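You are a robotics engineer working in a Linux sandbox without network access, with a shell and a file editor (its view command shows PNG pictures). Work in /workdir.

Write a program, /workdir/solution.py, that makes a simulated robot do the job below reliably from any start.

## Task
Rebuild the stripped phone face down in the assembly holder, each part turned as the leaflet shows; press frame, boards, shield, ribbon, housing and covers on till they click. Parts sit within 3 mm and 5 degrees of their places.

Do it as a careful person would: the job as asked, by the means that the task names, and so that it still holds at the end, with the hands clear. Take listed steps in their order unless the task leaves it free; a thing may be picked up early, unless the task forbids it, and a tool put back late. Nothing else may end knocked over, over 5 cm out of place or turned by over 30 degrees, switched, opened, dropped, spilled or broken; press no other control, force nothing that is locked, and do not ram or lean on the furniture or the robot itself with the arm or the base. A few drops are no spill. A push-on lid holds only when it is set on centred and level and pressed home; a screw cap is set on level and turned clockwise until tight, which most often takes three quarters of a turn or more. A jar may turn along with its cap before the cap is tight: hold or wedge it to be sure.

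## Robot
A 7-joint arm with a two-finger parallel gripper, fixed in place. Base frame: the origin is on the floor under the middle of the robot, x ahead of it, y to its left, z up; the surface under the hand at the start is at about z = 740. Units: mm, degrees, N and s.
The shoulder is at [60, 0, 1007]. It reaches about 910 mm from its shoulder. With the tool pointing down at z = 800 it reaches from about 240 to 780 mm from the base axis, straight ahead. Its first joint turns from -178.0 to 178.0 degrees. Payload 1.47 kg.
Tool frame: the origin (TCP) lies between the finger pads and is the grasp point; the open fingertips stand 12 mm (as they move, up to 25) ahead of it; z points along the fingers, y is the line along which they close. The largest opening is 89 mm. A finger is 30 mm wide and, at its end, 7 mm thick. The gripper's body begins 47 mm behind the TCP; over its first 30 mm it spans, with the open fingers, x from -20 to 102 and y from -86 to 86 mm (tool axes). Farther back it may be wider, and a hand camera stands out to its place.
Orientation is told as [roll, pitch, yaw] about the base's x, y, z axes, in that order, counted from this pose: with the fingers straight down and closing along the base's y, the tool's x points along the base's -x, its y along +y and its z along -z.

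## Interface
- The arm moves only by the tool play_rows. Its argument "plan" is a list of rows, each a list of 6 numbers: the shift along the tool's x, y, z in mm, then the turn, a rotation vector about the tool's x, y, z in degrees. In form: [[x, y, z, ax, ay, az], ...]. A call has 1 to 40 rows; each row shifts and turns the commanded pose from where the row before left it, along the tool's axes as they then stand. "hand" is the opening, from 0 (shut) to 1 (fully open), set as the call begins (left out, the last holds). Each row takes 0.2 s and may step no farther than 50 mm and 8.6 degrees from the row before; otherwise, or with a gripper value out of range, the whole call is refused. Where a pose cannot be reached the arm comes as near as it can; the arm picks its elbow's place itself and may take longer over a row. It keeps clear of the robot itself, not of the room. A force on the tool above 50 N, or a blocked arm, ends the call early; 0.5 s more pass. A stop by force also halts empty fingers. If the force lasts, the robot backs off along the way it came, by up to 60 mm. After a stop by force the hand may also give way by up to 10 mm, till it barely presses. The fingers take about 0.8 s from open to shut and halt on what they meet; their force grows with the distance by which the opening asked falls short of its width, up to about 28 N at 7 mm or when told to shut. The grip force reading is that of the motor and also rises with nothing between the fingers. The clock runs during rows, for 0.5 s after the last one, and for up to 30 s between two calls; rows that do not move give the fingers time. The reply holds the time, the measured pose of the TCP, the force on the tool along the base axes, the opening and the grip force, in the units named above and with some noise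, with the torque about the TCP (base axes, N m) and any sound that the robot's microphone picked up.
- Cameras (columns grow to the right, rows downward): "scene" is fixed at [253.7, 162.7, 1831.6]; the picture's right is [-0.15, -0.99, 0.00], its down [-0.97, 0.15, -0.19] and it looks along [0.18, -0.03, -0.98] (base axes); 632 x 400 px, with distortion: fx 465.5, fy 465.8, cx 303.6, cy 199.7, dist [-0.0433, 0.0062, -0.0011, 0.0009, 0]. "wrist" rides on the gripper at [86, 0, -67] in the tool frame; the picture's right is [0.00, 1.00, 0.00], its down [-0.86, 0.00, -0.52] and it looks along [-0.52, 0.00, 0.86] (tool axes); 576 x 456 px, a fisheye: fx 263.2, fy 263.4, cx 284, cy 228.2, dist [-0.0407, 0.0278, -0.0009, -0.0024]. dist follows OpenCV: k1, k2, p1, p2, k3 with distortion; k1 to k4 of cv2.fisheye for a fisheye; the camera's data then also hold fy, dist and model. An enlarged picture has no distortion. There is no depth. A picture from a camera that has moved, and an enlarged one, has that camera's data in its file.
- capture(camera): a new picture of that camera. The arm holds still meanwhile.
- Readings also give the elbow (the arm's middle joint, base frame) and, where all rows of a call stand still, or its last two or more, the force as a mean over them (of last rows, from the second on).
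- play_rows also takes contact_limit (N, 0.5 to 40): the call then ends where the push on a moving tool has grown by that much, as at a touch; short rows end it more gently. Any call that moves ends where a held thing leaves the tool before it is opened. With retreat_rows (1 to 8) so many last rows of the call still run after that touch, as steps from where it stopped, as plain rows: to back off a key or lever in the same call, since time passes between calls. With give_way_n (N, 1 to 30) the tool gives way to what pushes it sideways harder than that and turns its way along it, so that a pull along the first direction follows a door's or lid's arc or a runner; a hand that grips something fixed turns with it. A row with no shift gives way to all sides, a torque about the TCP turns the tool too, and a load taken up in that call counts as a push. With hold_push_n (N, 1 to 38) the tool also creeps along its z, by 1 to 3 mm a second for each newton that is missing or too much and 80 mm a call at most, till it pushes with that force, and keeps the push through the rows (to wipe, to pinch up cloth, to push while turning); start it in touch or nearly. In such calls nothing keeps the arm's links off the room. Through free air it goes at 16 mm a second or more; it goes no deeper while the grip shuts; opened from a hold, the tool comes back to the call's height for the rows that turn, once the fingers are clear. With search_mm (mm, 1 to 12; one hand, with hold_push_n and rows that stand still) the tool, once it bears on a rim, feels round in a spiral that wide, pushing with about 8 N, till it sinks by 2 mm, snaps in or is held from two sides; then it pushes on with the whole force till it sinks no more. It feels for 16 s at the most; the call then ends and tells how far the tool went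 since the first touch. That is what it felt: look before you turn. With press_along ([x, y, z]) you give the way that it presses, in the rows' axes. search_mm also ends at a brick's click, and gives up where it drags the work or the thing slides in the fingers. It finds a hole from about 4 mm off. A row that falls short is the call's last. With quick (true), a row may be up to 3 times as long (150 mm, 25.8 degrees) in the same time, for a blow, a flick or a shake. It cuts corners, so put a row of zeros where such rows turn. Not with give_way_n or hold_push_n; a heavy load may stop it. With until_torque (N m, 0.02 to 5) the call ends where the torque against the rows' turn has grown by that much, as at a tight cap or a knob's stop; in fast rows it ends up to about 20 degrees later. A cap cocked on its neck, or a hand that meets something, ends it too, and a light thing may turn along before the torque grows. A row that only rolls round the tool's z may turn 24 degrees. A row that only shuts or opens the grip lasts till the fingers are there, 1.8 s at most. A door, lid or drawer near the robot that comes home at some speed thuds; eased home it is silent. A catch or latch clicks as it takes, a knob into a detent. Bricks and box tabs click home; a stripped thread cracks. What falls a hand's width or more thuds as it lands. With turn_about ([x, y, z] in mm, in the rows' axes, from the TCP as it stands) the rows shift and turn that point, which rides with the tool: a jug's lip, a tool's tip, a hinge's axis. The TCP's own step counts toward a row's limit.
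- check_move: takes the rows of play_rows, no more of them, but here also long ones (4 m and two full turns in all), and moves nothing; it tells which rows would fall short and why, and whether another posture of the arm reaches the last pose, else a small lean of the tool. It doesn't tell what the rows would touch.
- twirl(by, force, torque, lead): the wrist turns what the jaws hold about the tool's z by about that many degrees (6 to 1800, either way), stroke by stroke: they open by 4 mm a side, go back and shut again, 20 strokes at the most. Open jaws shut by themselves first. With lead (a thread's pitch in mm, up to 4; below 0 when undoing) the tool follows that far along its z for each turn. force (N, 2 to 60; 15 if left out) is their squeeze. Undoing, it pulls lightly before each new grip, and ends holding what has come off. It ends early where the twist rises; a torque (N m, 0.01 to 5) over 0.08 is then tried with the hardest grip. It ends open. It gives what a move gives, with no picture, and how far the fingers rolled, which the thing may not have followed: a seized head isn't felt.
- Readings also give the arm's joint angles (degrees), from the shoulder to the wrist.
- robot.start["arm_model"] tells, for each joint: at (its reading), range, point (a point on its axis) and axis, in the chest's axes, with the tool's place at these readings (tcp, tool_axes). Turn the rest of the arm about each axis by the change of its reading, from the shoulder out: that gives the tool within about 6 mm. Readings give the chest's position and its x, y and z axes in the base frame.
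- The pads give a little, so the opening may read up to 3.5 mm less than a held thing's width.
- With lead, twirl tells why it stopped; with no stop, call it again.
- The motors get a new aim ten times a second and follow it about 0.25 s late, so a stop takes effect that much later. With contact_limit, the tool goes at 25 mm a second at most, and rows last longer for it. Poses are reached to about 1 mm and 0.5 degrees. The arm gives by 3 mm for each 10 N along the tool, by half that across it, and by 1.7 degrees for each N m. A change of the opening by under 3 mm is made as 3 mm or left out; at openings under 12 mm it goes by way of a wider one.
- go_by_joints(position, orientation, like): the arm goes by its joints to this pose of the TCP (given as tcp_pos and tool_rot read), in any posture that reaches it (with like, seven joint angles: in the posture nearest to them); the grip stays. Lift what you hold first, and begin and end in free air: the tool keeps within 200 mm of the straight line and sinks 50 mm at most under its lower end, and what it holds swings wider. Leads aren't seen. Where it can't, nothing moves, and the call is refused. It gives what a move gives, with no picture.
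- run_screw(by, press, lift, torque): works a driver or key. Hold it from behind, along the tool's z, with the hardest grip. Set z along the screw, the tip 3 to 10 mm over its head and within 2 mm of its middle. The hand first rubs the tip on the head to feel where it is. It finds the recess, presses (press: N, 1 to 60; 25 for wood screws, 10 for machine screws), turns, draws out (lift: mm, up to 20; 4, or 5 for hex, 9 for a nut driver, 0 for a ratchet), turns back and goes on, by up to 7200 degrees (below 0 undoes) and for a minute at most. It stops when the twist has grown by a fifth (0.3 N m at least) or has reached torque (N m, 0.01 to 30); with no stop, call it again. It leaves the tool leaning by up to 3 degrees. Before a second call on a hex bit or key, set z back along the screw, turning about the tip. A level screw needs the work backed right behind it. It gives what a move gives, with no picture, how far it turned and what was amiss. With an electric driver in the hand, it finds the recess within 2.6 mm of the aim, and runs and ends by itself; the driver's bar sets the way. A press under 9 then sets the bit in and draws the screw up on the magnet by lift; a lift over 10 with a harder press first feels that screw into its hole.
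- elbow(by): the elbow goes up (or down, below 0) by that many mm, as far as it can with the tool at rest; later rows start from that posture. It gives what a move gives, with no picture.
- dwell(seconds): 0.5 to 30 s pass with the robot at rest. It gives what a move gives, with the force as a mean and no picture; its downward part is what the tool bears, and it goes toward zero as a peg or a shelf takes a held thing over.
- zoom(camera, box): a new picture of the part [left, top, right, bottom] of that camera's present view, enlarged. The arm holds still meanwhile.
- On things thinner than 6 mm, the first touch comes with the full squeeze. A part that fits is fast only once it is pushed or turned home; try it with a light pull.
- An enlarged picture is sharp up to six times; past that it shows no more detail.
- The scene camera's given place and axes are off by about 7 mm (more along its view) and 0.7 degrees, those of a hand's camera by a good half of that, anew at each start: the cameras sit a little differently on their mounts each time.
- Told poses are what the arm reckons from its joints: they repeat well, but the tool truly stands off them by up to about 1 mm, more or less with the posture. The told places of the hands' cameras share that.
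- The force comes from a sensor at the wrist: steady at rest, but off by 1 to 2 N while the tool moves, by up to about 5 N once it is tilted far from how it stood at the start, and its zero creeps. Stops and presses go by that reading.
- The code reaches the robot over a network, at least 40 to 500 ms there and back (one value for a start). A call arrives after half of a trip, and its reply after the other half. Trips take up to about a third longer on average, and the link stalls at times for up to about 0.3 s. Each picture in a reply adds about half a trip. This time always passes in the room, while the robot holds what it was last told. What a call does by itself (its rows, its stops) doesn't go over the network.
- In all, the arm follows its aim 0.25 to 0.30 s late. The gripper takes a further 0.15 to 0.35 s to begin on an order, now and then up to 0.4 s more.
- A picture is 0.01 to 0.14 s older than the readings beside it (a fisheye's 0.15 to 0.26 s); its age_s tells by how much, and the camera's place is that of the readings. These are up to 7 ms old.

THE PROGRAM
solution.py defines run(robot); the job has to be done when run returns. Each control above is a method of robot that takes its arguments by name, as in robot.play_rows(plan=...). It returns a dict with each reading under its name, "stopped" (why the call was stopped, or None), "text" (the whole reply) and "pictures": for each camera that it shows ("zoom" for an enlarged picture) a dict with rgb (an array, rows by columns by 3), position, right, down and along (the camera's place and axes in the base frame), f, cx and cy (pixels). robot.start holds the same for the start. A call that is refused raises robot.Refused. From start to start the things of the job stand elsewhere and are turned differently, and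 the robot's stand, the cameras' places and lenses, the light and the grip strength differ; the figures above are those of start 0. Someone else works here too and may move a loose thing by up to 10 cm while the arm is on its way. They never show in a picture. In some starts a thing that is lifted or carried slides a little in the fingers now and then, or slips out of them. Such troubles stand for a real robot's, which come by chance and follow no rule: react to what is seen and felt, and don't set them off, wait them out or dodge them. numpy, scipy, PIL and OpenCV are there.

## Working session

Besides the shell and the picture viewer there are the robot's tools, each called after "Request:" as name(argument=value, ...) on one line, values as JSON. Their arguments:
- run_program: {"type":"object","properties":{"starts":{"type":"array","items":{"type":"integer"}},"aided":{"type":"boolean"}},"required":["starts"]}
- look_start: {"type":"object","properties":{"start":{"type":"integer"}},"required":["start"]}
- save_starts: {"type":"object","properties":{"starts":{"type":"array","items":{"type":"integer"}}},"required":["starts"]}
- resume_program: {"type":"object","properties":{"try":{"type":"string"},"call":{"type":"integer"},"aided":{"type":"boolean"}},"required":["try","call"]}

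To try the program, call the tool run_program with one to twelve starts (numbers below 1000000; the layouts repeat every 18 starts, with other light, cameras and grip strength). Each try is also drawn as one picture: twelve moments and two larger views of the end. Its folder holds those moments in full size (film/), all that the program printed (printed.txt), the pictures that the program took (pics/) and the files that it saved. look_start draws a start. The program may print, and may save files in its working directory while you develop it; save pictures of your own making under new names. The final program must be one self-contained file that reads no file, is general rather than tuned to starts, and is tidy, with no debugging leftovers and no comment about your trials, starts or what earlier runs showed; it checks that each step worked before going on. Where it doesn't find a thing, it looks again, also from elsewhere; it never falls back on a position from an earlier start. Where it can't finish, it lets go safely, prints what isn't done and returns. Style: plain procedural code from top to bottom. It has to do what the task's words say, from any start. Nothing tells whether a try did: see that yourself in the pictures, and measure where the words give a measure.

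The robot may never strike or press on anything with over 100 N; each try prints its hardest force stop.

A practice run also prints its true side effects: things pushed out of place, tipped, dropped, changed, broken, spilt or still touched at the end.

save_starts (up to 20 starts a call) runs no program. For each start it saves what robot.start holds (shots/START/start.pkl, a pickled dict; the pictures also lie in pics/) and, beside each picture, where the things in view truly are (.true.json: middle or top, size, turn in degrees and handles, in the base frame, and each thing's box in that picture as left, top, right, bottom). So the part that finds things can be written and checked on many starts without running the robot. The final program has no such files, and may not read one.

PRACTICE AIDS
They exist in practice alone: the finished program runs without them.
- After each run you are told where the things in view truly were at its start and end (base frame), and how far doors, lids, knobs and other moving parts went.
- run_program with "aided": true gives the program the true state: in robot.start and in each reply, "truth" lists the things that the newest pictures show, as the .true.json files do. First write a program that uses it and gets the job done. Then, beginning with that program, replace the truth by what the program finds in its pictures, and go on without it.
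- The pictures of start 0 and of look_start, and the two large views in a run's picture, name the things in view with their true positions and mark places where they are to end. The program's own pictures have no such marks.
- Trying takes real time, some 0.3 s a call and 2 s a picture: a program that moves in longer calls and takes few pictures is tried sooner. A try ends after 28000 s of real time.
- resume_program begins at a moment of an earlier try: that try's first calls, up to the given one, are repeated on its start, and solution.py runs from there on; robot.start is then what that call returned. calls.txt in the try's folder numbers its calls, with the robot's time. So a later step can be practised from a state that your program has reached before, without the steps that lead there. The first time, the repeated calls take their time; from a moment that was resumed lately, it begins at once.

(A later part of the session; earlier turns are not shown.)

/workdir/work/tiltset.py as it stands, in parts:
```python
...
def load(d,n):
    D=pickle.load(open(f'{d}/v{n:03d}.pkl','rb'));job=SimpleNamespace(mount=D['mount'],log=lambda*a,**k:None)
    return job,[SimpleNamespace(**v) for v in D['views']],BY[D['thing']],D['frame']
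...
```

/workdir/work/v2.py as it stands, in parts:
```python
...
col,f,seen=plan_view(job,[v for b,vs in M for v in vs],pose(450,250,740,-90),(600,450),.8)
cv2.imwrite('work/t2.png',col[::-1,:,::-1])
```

```bash
cd /workdir; cat work/pp.py | head -30; ls runs/050_start120/pics | tail -8; cat runs/050_start120/pics/$(ls runs/050_start120/pics | grep json | tail -1) | head -c 700; echo; sed -n 420,900p solution.py
```

```text
"""chosen pictures of a try: pp.py RUN size n n n"""
import sys,cv2,numpy as np
run,S=sys.argv[1],int(sys.argv[2]);T=[]
for n in sys.argv[3:]:
    im=cv2.imread(f'/workdir/runs/{run}/pics/{int(n):03d}_zoom.png');k=min(S/im.shape[1],S*.8/im.shape[0]);im=cv2.resize(im,None,fx=k,fy=k,interpolation=cv2.INTER_AREA)
    im=(255*(im/255.)**.75).astype(np.uint8)
    t=np.zeros((int(S*.8)+1,S+1,3),np.uint8);t[:im.shape[0],:im.shape[1]]=im
    cv2.putText(t,n,(2,12),0,.45,(0,255,255),1);T.append(t)
n=1300//S
while len(T)%n:T.append(np.zeros_like(T[0]))
cv2.imwrite('/workdir/work/t.png',np.vstack([np.hstack(T[i:i+n]) for i in range(0,len(T),n)]))
624_zoom.json
624_zoom.png
626_zoom.json
626_zoom.png
633_zoom.json
633_zoom.png
635_zoom.json
635_zoom.png
{"position": [631.5, 477.2, 892.1], "right": [0.6804, -0.7329, -0.0017], "down": [-0.6256, -0.582, 0.5196], "along": [-0.3818, -0.3525, -0.8545], "f": 1116.1, "cx": 283.4, "cy": 183.0, "age_s": 0.218}
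            rows.append(np.hstack([points, z * fill, normals, 0 * fill, side * fill, number * fill]))
    return np.vstack(rows)


def depth_inside(outline, points):
    """How far the points lie inside an outline (below 0 outside it)."""
    beyond = np.abs(points[..., :2] - outline.middle) - outline.half + outline.radius
    return outline.radius - np.linalg.norm(np.maximum(beyond, 0), axis=-1) - np.minimum(beyond.max(-1), 0)


def colour_model(thing, blur):
    """Points spread over a part's top, and the colours that they should show."""
    across = [np.linspace(-half + blur, half - blur, 23) for half in thing.size[:2] / 2]
    points = corners(*across, [0])
    colours, solid = np.zeros((len(points), 3)), depth_inside(thing.outlines[0], points) > 0.9 * blur
    for outline in thing.outlines:
        depth = depth_inside(outline, points)
        if outline.colour is None:
            solid &= depth < -blur
        else:
            cover = np.clip(0.5 + depth / blur / 2, 0, 1)[:, None]
            colours = colours * (1 - cover) + cover * outline.colour
            points[depth > 0, 2] = outline.z
    return points[solid], colours[solid]


def likeness(seen, wanted):
    """How alike two lists of colours are (1 at the most), whatever the exposure."""
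    def features(colours):
        red, green, blue = (colours / (colours.mean() + 25)).T
        shade = (red + green + blue) / 3
        return np.r_[shade - shade.mean(), red - green, blue - green]

    a, b, noise = features(seen.astype(float)), features(wanted), len(seen) * 0.13 ** 2
    return (a @ b + noise) / np.sqrt((a @ a + noise) * (b @ b + noise))


def facing(model, eye):
    """Which of the model's points show from an eye, given in the model's frame."""
    toward = eye - model[:, :3]
    slope = (toward * model[:, 3:6]).sum(1) / toward[:, 2]
    return (model[:, 6] == 0) | (slope * model[:, 6] > 0.3)


def plan_view(job, views, plane, half, scale, sharp=False):
    """The plane seen from above: its colours, and a field of the directions of its edges."""
    size = (2 * np.ceil(np.array(half) * scale)).astype(int) + 1
    to_plane = np.array([[1, 0, -(size[0] // 2)], [0, 1, -(size[1] // 2)], [0, 0, scale]])
    colours = np.zeros((size[1], size[0], 3), np.uint8)
    field = np.zeros((size[1], size[0], 2), np.float32)
    best = np.zeros((size[1], size[0]), np.float32)
    for view in views:
        local = inverse(camera_pose(job, view)) @ plane
        pinhole = np.array([[view.f, 0, view.centre[0]], [0, view.f, view.centre[1]], [0, 0, 1]])
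        warp = pinhole @ local[:3, [0, 1, 3]] @ to_plane
        flags = cv2.INTER_LINEAR | cv2.WARP_INVERSE_MAP
        blur = max(0.3, 0.4 * view.f / max(local[2, 3], 50) / scale)
        rgb = cv2.warpPerspective(cv2.GaussianBlur(view.rgb, (0, 0), blur), warp, tuple(size), flags=flags,
                                  borderMode=cv2.BORDER_REPLICATE)
        inside = cv2.distanceTransform(np.pad(view.free, 1), cv2.DIST_L1, 3)[1:-1, 1:-1]
        inside = cv2.warpPerspective(inside, warp, tuple(size), flags=flags)
        shade = cv2.GaussianBlur(np.log(rgb.astype(np.float32) + 40), (0, 0), 0.7)
        gx, gy = cv2.Sobel(shade, -1, 1, 0, scale=0.125), cv2.Sobel(shade, -1, 0, 1, scale=0.125)
        xx, yy, xy = (gx * gx).sum(2), (gy * gy).sum(2), (gx * gy).sum(2)
        strongest = (cv2.dilate(xx + yy, np.ones((3, 3))) if sharp else xx + yy) + 0.03 ** 2
        better = inside > best
        field[better] = (np.dstack([xx - yy, 2 * xy]) / strongest[..., None])[better]
        colours[better], best[better] = rgb[better], inside[better]
    return colours, field, best > 0


def search(job, views, thing, plane, reach, swing, scale, count=1):
    """The best matches (score, pose) of a part within reach (mm) and swing (degrees) of a pose."""
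    radius = np.linalg.norm(thing.size[:2]) / 2
    margin = int(np.ceil((radius + 5) * scale))
    near, sharp = np.max(reach) < 60, np.max(reach) < 2
    colours, field, seen = plan_view(job, views, plane, np.ones(2) * reach + margin / scale, scale, sharp)
    eye = apply(inverse(plane), camera_pose(job, views[0])[:3, 3])

    def cells_of(points):
        flat = points[:, :2] + (points[:, :2] - eye[:2]) * points[:, 2:] / (eye[2] - points[:, 2:])
        return np.round(flat * scale).astype(int)

    model = edge_model([o for o in thing.outlines if o.half.min() * scale > 1.4 and (near or o.z < 4)], 0.7 / scale)
    swing = min(swing, thing.period / 2)
    steps = int(np.ceil(2 * swing / np.degrees((1.0 if sharp else 1.8) / (radius * scale))))
    best, best_yaw = np.float32(-1), 0.0
    for yaw in ((np.arange(steps) + 0.5) / steps * 2 - 1) * swing:
        turned = pose(yaw=yaw)
        shown = model[facing(model, apply(inverse(turned), eye)) & (near | (model[:, 6] == 0))]
        cells = np.clip(cells_of(apply(turned, shown[:, :3])) + margin, 0, 2 * margin)
        nx, ny, _ = apply(turned, shown[:, 3:6]).T
        number = shown[:, 7].astype(int)
        weights = np.bincount(number)[number] ** -0.3
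        template = np.zeros((2 * margin + 1, 2 * margin + 1, 2), np.float32)
        np.add.at(template, (cells[:, 1], cells[:, 0]),
                  np.c_[nx * nx - ny * ny, 2 * nx * ny] * (weights / weights.sum())[:, None])
        score = cv2.matchTemplate(field, template, cv2.TM_CCORR)
        best, best_yaw = np.maximum(best, score), np.where(score > best, yaw, best_yaw)
    peaks = np.argwhere(best >= cv2.dilate(best, np.ones((3 if near else margin // 6 * 2 + 3,) * 2)))
    spots, wanted = colour_model(thing, max(0.5, 1.1 / scale))
    found = []
    for row, column in peaks[np.argsort(-best[tuple(peaks.T)])[:300]]:
        x, y = (np.array([column, row]) - np.array(best.shape[::-1]) // 2) / scale
        local = pose(x, y, 0, best_yaw[row, column])
        limit = np.array(seen.shape[::-1]) - 1
        cells = tuple(np.clip(cells_of(apply(local, spots)) + limit // 2, 0, limit).T[::-1])
        shown = seen[cells]
        if shown.mean() > 0.15:
            score = best[row, column] / max(shown.mean(), 0.7) * likeness(colours[cells][shown], wanted[shown])
            found.append((score, plane @ local))
    return sorted(found, key=lambda match: -match[0])[:count]


def distinct(matches, gap):
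    """The matches (score, pose), the best first, without those that lie within gap of a better one."""
    kept = []
    for score, frame in sorted(matches, key=lambda match: -match[0]):
        if all(apart(frame, other) > gap for _, other in kept):
            kept.append((score, frame))
    return kept


def spot(job, view, thing, guess, reach, swing):
    """The best match (score, pose) near a guess, to a fraction of a millimetre. A close fit decides between rivals."""
    radius = np.linalg.norm(thing.size[:2]) / 2
    rough = [(0.0, guess)]
    if reach > 2:
        rough = distinct(search(job, [view], thing, guess, reach, swing, min(3.0, 70 / radius), 40), 2.5)
    matches = [(max(score, fine), frame) for score, place in rough[:4] if score >= 0.5 * rough[0][0]
               for fine, frame in search(job, [view], thing, place, 1.8, max(1.0, 60 / radius), min(5.0, 240 / radius))]
    if len(matches) > 1:
        shares = [refine(job, [view], thing.outlines, frame, (1, 1, 0.1, 0.2, 0.2, 2), 0.6)[1] for _, frame in matches]
        return matches[np.argmax(np.add(shares, [score for score, _ in matches]))]
    return matches[0] if matches else (0.0, guess)


# ---------------------------------------------------------------- measuring a part closely

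def find_edges(job, view, model, frame, reach):
    """Looks across each edge of the model for the picture's edge, within reach (mm).

    Returns the model rows that should show, whether each was found, and for each the pixel where
    it lies, the direction across it, and the pixels to a millimetre in that direction.
    """
    model = model[facing(model, apply(inverse(frame), camera_pose(job, view)[:3, 3]))]
    pixels = project(job, view, apply(frame, model[:, :3]))
    cells = np.round(pixels).astype(int)
    inside = ((cells > 3) & (cells < np.array(view.free.shape[::-1]) - 4)).all(1)
    inside[inside] = view.free[cells[inside, 1], cells[inside, 0]] > 0
    model, pixels = model[inside], pixels[inside]
    if not len(model):
        return model, np.zeros(0, bool), pixels, pixels, np.zeros(0)
    along = project(job, view, apply(frame, model[:, :3] + 0.1 * np.cross([0, 0, 1], model[:, 3:6]))) - pixels
    along /= np.linalg.norm(along, axis=1)[:, None]
    across = np.c_[along[:, 1], -along[:, 0]]
    outward = project(job, view, apply(frame, model[:, :3] + 0.1 * model[:, 3:6])) - pixels
    scale = np.abs((outward * across).sum(1)) / 0.1
    span = int(np.ceil(2 * reach * np.median(scale))) + 8
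    offsets = np.arange(-span, span + 1) / 2
    spots = (pixels[:, None, None] + across[:, None, None] * offsets[:, None, None]
             + along[:, None, None] * np.array([-2.0, -1, 0, 1, 2])[:, None])
    spots = spots.reshape(len(model), -1, 2).astype(np.float32)
    profile = cv2.remap(view.rgb.astype(np.float32), spots[..., 0], spots[..., 1], cv2.INTER_LINEAR,
                        borderMode=cv2.BORDER_REPLICATE).reshape(len(model), -1, 5, 3).mean(2)
    rise = np.linalg.norm(profile[:, 6:] + profile[:, 5:-1] + profile[:, 4:-2]
                          - profile[:, 2:-4] - profile[:, 1:-5] - profile[:, :-6], axis=2) / 3
    before, middle, after, offsets = rise[:, :-2], rise[:, 1:-1], rise[:, 2:], offsets[4:-4]
    width = np.maximum(reach * scale, 1.2)[:, None]
    least = np.clip(0.12 * profile.mean((1, 2)), 2.5, 8)[:, None]
    merit = (np.sqrt(middle) * (middle >= np.maximum(before, after)) * (middle > least)
             * np.exp(-(offsets / width) ** 2) * (np.abs(offsets) < 1.2 * width))
    pick = np.arange(len(model)), merit.argmax(1)
    curve = np.minimum(before[pick] - 2 * middle[pick] + after[pick], -1e-6)
    offset = offsets[pick[1]] + np.clip(0.25 * (before[pick] - after[pick]) / curve, -0.5, 0.5)
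    return model, merit[pick] > 0, pixels + across * offset[:, None], across, scale


def misfit(job, view, frame, edges):
    """How far the found edges lie from the model (mm), and how that varies with part and camera."""
    model, _, pixels, across, scale = (item[edges[1]] for item in edges)
    to_camera = inverse(camera_pose(job, view)) @ frame
    local = apply(to_camera, model[:, :3])
    rays = local[:, :2] / local[:, 2:]
    error = ((pixels - view.centre - view.f * rays) * across).sum(1) / scale
    slope = np.c_[across, -(across * rays).sum(1)] * (view.f / local[:, 2] / scale)[:, None]
    own = slope @ to_camera[:3, :3]
    return error, np.c_[own, np.cross(model[:, :3], own)], -np.c_[slope, np.cross(local, slope)]


def refine(job, views, outlines, guess, spread, reach=0.8):
    """Fits a pose to the pictures. spread tells how far off the guess may be, along and about its axes.

    Returns the pose and the share of the model's edges that the pictures bear out.
    """
    model = edge_model(outlines, np.clip(sum(o.half.sum() for o in outlines) / 150, 0.25, 1.2))
    prior = np.r_[spread[:3], np.radians(spread[3:])] ** -2.0
    frame, share = guess, 0.0
    for width in np.geomspace(reach, 0.3, 5):
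        edges = [find_edges(job, view, model, frame, width) for view in views]
        for _ in range(4):
            fits = [misfit(job, view, frame, found) for view, found in zip(views, edges)]
            error, slopes = np.concatenate([fit[0] for fit in fits]), np.vstack([fit[1] for fit in fits])
            if len(error) < 12:
                return guess, 0.0
            weights = 1 / (1 + (error / (0.4 * width)) ** 2) * min(1, 60 / len(error)) / (0.2 * width) ** 2
            drift = inverse(guess) @ frame
            pull = prior * np.r_[drift[:3, 3], turn_of(drift)]
            step = np.linalg.solve(slopes.T * weights @ slopes + np.diag(prior), slopes.T @ (weights * error) - pull)
            frame = frame @ nudge(step)
        share = (np.abs(error - slopes @ step) < 0.25).sum() / sum(len(found[0]) for found in edges)
    return frame, share


def crossing(job, views, frames):
    """The point nearest to the lines of sight from the cameras through these poses."""
    normal, right = np.zeros((3, 3)), np.zeros(3)
    for view, frame in zip(views, frames):
        ray = frame[:3, 3] - camera_pose(job, view)[:3, 3]
        across = np.eye(3) - np.outer(ray, ray) / (ray @ ray)
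        normal, right = normal + across, right + across @ frame[:3, 3]
    return np.linalg.solve(normal + 1e-4 * np.eye(3), right + 1e-4 * frames[-1][:3, 3])


def tilted_round(frame, angle):
    return [frame @ pose(yaw=way) @ pose(pitch=angle) @ pose(yaw=-way) for way in range(0, 360, 45)]


def spot_steep(job, views, thing, planes):
    """The pose, at the tilt of one of the planes, that suits all the pictures best."""
    tries = [[spot(job, view, thing, plane, 6, 20) for view in views] for plane in planes]
    matches = max(tries, key=lambda matches: min(score for score, _ in matches))
    frame = max(matches, key=lambda match: match[0])[1].copy()
    frame[:3, 3] = crossing(job, views, [place for _, place in matches])
    return frame


def measure(job, views, thing, guess):
    """Fits a part's pose, level unless a tilt suits the pictures clearly better. Returns it and its share."""
    radius = np.linalg.norm(thing.size[:2]) / 2
    angle, reach = min(16, 400 / radius), max(1.2, radius / 15)

    def fit_tilted(starts):
        fits = [refine(job, views, thing.outlines, start, (5, 5, 8, 8, 8, 5), reach) for start in starts]
        return refine(job, views, thing.outlines, max(fits, key=lambda fit: fit[1])[0], (3, 3, 3, 8, 8, 5))

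    frame, share = refine(job, views, thing.outlines, level(guess), (3, 3, 3, 0.2, 0.2, 5))
    while share < 0.93:
        tilted = fit_tilted([frame] + tilted_round(frame, angle))
        if tilted[1] < share + 0.05 and share < 0.8:
            tilted = fit_tilted([spot_steep(job, views, thing, tilted_round(level(frame), 1.75 * angle))])
        if tilted[1] < share + 0.05:
            break
        frame, share = tilted
    return frame, share


# ---------------------------------------------------------------- the lie of the land

def overview(job, bearing):
    """Looks at a sector of the table from high up."""
    untangle(job)
    move(job, at_height(level(job.aim), max(job.aim[2, 3], TABLE + 150)),
         from_polar(bearing, 480, 0, TABLE + 330) @ pose(pitch=13), rest=2, opening=FULL_OPENING)
    ground = from_polar(bearing, 0, 0, TABLE + 15)
    tiles = [((-240, 5), (500, 770)), ((-5, 240), (500, 770)), ((-170, 5), (230, 510)), ((-5, 170), (230, 510))]
    views = [look(job, apply(ground, corners(xs, ys, [0]))) for xs, ys in tiles]
    job.sectors[bearing] = [view for view in views if view]


def search_scale(thing):
    return np.clip(44 / np.linalg.norm(thing.size[:2]), 0.46, 1.6)


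def table_margin(job, point):
    """How far a point lies inside the table's outline."""
    return cv2.pointPolygonTest(job.table, point[:2].tolist(), True)


def over_table(job, frame):
    return table_margin(job, frame[:2, 3]) > -10 and 200 < polar(frame)[1] < 800


def candidates(job, thing, z, count):
    """Where a part may lie, by the overviews, the likeliest first."""
    found = []
    for bearing, views in job.sectors.items():
        found += search(job, views, thing, from_polar(bearing, 510, 0, z), (250, 280), 180, search_scale(thing), count)
    return distinct([match for match in found if over_table(job, match[1])], 15)[:count]


def find_holder(job):
    """Sweeps the table till the holder shows, and then covers the rests on both its sides."""
    best = (0.0, None)
    for bearing in (0, 32, 64, -32, 96, -64):
        overview(job, bearing)
        plane = from_polar(bearing, 510, 0, TABLE + 10)
        best = max([best] + search(job, job.sectors[bearing], HOLDER, plane, (250, 280), 180, 0.4),
                   key=lambda match: match[0])
        if best[0] > 0.5:
            break
    if best[0] < 0.3:
        raise Trouble("the assembly holder wasn't found")
    job.holder = best[1]
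    for bearing in (32, 64, 96, 0, -32, -64):
        if bearing not in job.sectors and abs(bearing - polar(job.holder)[0]) < 60:
            overview(job, bearing)


def overviews(job):
    return [view for sector in job.sectors.values() for view in sector]


def table_map(job, views, plane, half, scale):
    """Where in a plane the pictures show the bare green table, and where they show anything."""
    colours, _, seen = plan_view(job, views, plane, (half, half), scale)
    red, green, blue = np.moveaxis(colours.astype(float), 2, 0)
    return seen & (green > 1.2 * red) & (green > 0.98 * blue), seen


def find_table(job):
    """Finds the outline of the table's top round the holder."""
    half, scale = 560, 0.2
    plane = at_height(level(job.holder), TABLE)
    bare, _ = table_map(job, overviews(job), plane, half, scale)
    bare = cv2.morphologyEx(bare.astype(np.uint8), cv2.MORPH_OPEN, np.ones((5, 5)))
    points = np.pad(np.argwhere(bare)[:, ::-1] / scale - half, ((0, 0), (0, 1)))
    job.table = cv2.convexHull(apply(plane, points)[:, :2].astype(np.float32))


def find_leaflet(job):
    """Finds the foot of the leaflet, which leans back behind the holder, and blots out its drawings."""
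    half, scale = 600, 0.25
    plane = at_height(level(job.holder), TABLE)
    bare, seen = table_map(job, overviews(job), plane, half, scale)
    paper = np.where(bare, -1, seen).astype(np.float32)
    y, x = np.mgrid[-45:46:4, -242:243:4]
    template = np.where((np.abs(x) < 210) & (y > 0), 1.0, -1.0 * (y < 12) * (y > -25)).astype(np.float32)
    middle, best = half * scale, (-np.inf, None)
    for yaw in np.arange(-50, 50.1, 1.5):
        turned = cv2.warpAffine(paper, cv2.getRotationMatrix2D((middle, middle), yaw, 1), paper.shape[::-1])
        score = cv2.filter2D(turned, -1, template, borderType=cv2.BORDER_CONSTANT) / np.abs(template).sum()
        score[:int(middle + 95 * scale)] = -1
        _, top, _, (column, row) = cv2.minMaxLoc(score)
        if top > best[0]:
            best = top, pose(yaw=yaw) @ pose((column - middle) / scale, (row - middle) / scale)
    job.leaflet = plane @ best[1] @ pose(pitch=60) if best[0] > 0.5 else None


def hide_leaflet(job, views):
    for view in views if job.leaflet is not None else ():
        blot(job, view, job.leaflet, (-215, 215), (8, 305), [0])


def clear_of_leaflet(job, hand, opening=FULL_OPENING):
    if job.leaflet is None:
        return True
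    body = np.vstack([corners((-35, 35), (104,), (45, 110)), corners((-88, 88), (-25, 25), (45, 110)),
                      corners((-opening / 2 - 10, opening / 2 + 10), (-15, 15), [-25])])
    x, y, z = apply(inverse(job.leaflet) @ hand, body).T
    return not ((np.abs(x) < 235) & (y < 325) & (z < 12)).any()


def calibrate(job):
    """Finds how the wrist camera truly sits on the hand, from views of the holder all round."""
    facing_out = yaw_of(job.holder) - polar(job.holder)[0] + 90
    views, frames = [], []
    for x, y, z, twist in ((0, -70, 170, 0), (45, -45, 125, 0), (20, -20, 140, -80), (-45, -45, 125, 0),
                           (-20, -20, 140, 80)):
        hand = level(job.holder) @ pose(x, y, z, twist - wrap(facing_out))
        if not clear_of_leaflet(job, hand):
            hand = raised(hand, 60)
        move(job, hand, rest=4)
        view = look(job, apply(job.holder, corners((-62, 62), (-100, 100), [0])))
        tries = [spot(job, view, HOLDER, raised(job.holder, dz), 20, 6) for dz in ((0,) if views else (-9, -3, 3, 9))]
        frame = max(tries, key=lambda match: match[0])[1]
        frame, _ = refine(job, [view], HOLDER.outlines, frame, (5, 5, 8, 1.5, 1.5, 3), 3.0)
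        frame, share = refine(job, [view], HOLDER.outlines, frame, (5, 5, 8, 1.5, 1.5, 3))
        if share > 0.45:
            views.append(view)
            frames.append(frame)
            job.holder = frame
    if len(views) < 3:
        raise Trouble("the holder couldn't be measured")
    match_readings(job, views)
    model = edge_model(HOLDER.outlines, 1.2)
    edges = [find_edges(job, view, model, frame, 0.4) for view, frame in zip(views, frames)]
    for width in (3, 3, 1, 1, 0.3, 0.3, 0.2, 0.2):
        fits = [misfit(job, view, job.holder, found) for view, found in zip(views, edges)]
        error, slopes = np.concatenate([f[0] for f in fits]), np.vstack([np.c_[f[1], f[2]] for f in fits])
        weights = 1 / (1 + (error / width) ** 2)
        error, weights = np.r_[error, TABLE + HOLDER.size[2] - job.holder[2, 3]], np.r_[weights, 100]
        slopes = np.vstack([slopes, np.eye(12)[2]])
        step = np.linalg.solve(slopes.T * weights @ slopes + 1e-2 * np.eye(12), slopes.T @ (weights * error))
        job.holder, job.mount = job.holder @ nudge(step[:6]), job.mount @ nudge(step[6:])


def feel_height(job):
    """Touches the holder's pad, and so ties the heights that the camera sees to the fingertips."""
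    pad = raised(level(job.holder), PAD_HEIGHT)
    above = pad @ pose(z=lead(12))
    move(job, raised(above, 40), opening=12)
    move(job, raised(above, 8), rest=3)
    if touch(job, raised(above, -30)) is None:
        raise Trouble("the holder's pad wasn't felt")
    offset = job.hand[2, 3] - lead(job.opening) - pad[2, 3]
    job.holder = raised(job.holder, offset)
    job.mount = inverse(job.nominal) @ pose(z=offset) @ job.nominal @ job.mount
    job.phone = raised(job.holder, PAD_HEIGHT)
    move(job, raised(above, 45))


def covers(thing, frame, point, margin=0.0):
    """Whether a part that lies at this pose comes within margin of the point, seen from above."""
    return depth_inside(thing.outlines[0], apply(inverse(level(frame)), point)) > -margin


def list_guesses(job, thing, matches):
    """Notes where a part may lie. A match that may be a detail of a larger thing counts less."""
    larger = [(HOLDER, job.holder)] + [pair for pair in loose_parts(job, thing.name) if area(pair[0]) > area(thing)]
    matches = [(score * (0.6 if any(covers(*other, frame[:3, 3]) for other in larger) else 1.0), frame)
               for score, frame in matches if over_table(job, frame)]
    matches.sort(key=lambda match: -match[0])
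    job.scores[thing.name] = matches[0][0] if matches else 0.0
    job.guesses[thing.name] = [frame for score, frame in matches[:4] if score > max(0.15, 0.35 * matches[0][0])]


def look_round(job, things, offset):
    """Looks for parts in new overviews, taken from bearings between the first ones."""
    job.sectors = {}
    bearings = np.arange(job.bearings[0] - 32, job.bearings[-1] + 1, 32) + offset
    for bearing in bearings[::1 if polar(job.aim)[0] < bearings.mean() else -1]:
        overview(job, bearing)
    hide_leaflet(job, overviews(job))
    for thing in things:
        list_guesses(job, thing, candidates(job, thing, TABLE + 9 + thing.size[2], 6))


def survey(job):
    """Finds the holder and the leaflet, and where each part seems to lie."""
    take_posture(job, 0)
    find_holder(job)
    find_leaflet(job)
    calibrate(job)
    feel_height(job)
    find_leaflet(job)
    hide_leaflet(job, overviews(job))
    find_table(job)
    job.bearings = sorted(job.sectors)
    things = sorted((stage.part for stage in STAGES), key=area, reverse=True)
    for thing in things:
        list_guesses(job, thing, candidates(job, thing, TABLE + PEDESTAL_HEIGHT + thing.size[2], 6))
    dazzled = [thing for thing in things if job.scores[thing.name] < 0.45]
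    if dazzled:
        look_round(job, dazzled, 16)


# ---------------------------------------------------------------- getting about

def reachable(job, hand, opening=FULL_OPENING):
    """Whether the arm reaches a pose without flipping its wrist, and clear of the leaflet."""
    _, radius, twist = polar(hand)
    wrist = polar(hand @ pose(z=190))[1]
    return (min(radius, wrist) > 215 and wrist < 716 and radius - wrist < 0.3 * (wrist - 130) and abs(twist) < 150
            and clear_of_leaflet(job, hand, opening))


def low_points(hand):
    """The points on the gripper's body, its camera and the wrist that wouldn't clear the holder's pins."""
    points = apply(hand, np.vstack([corners(np.arange(-88, 89, 22), (-21, 103), (47, 77)),
                                    corners((-40, 0, 40), [-40], np.arange(110, 260, 20))]))
    return points[points[:, 2] < TABLE + 34]


def untangle(job):
    """Takes up the usual posture again, high over the table, where the arm has wound itself out of it."""
    bearing, joints = polar(job.hand)[0], job.reply["joint angles"]
    if joints[5] < 5 or max(abs(joints[0] - bearing), abs(joints[2]), abs(joints[4])) > 75:
        move(job, raised(job.aim, 100))
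        move(job, from_polar(bearing, 480, polar(job.aim)[2], TABLE + 330))
        take_posture(job, bearing)
```

```bash
cd /workdir; cat > work/inner.py <<'E'
import sys,glob,json,cv2,numpy as np
H={112:(439,334,-45),113:(510,334,-45),114:(440,404,-45),115:(497,25,-90),116:(447,25,-90),117:(333,440,-45),118:(369,404,-45),119:(497,75,-90),120:(545,369,-45),121:(404,369,-45),122:(447,-75,-90),123:(510,333,-45)}
S=3.0
def plan(p,h,z):
    j=json.load(open(p[:-3]+'json'));im=cv2.imread(p)
    a=np.radians(h[2]);R=np.array([[np.cos(a),-np.sin(a)],[np.sin(a),np.cos(a)]])
    u,v=np.meshgrid(np.arange(-42,42,1/S),np.arange(80,-80,-1/S))
    P=np.dstack([np.dstack([u,v])@R.T+h[:2],np.full(u.shape,z)])-j['position']
    d=P@np.array(j['along']);x=j['cx']+j['f']*(P@np.array(j['right']))/d;y=j['cy']+j['f']*(P@np.array(j['down']))/d
    ok=(d>0)&(x>0)&(y>0)&(x<im.shape[1])&(y<im.shape[0])
    return cv2.remap(im,x.astype('f4'),y.astype('f4'),cv2.INTER_LINEAR)*ok[...,None].astype('u1'),ok,u,v
A=[];B=[]
for s,h in H.items():
    ps=sorted(glob.glob(f'runs/050_start{s}/pics/*_zoom.png'),key=lambda p:int(p.split('/')[-1].split('_')[0]))
    got=None;end=None
    for p in ps[::-1]:
        im,ok,u,v=plan(p,h,766)
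        ph=(abs(u)<33)&(abs(v)<71)
        if ok[ph].mean()<0.9:continue
        if end is None:end=(plan(p,h,770)[0],p)
        b,g,r=im.astype(float).transpose(2,0,1)
        teal=((b>1.5*r)&(g>1.3*r)&(b>40))[(u>3)&(u<28)&(v<-49)&(v>-66)].mean()
        rib=((r>1.6*b)&(r>1.15*g))[(abs(u-22)<6)&(abs(v+9)<30)].mean()
        if teal>0.12 and rib>0.3:got=(im,p);break
    for L,q in((A,got),(B,end)):
        im=(255*(q[0]/255.)**.75).astype('u1') if q else np.zeros((480,252,3),'u1')
        cv2.putText(im,f"{s} {q[1].split('/')[-1][:3] if q else ''}",(2,14),0,.5,(0,255,255),1);L.append(im)
cv2.imwrite('work/t.png',np.vstack([np.hstack(A[:6]),np.hstack(A[6:])]))
cv2.imwrite('work/t2.png',np.vstack([np.hstack(B[:6]),np.hstack(B[6:])]))
E
python3 work/inner.py
```

```text
(no output)
```

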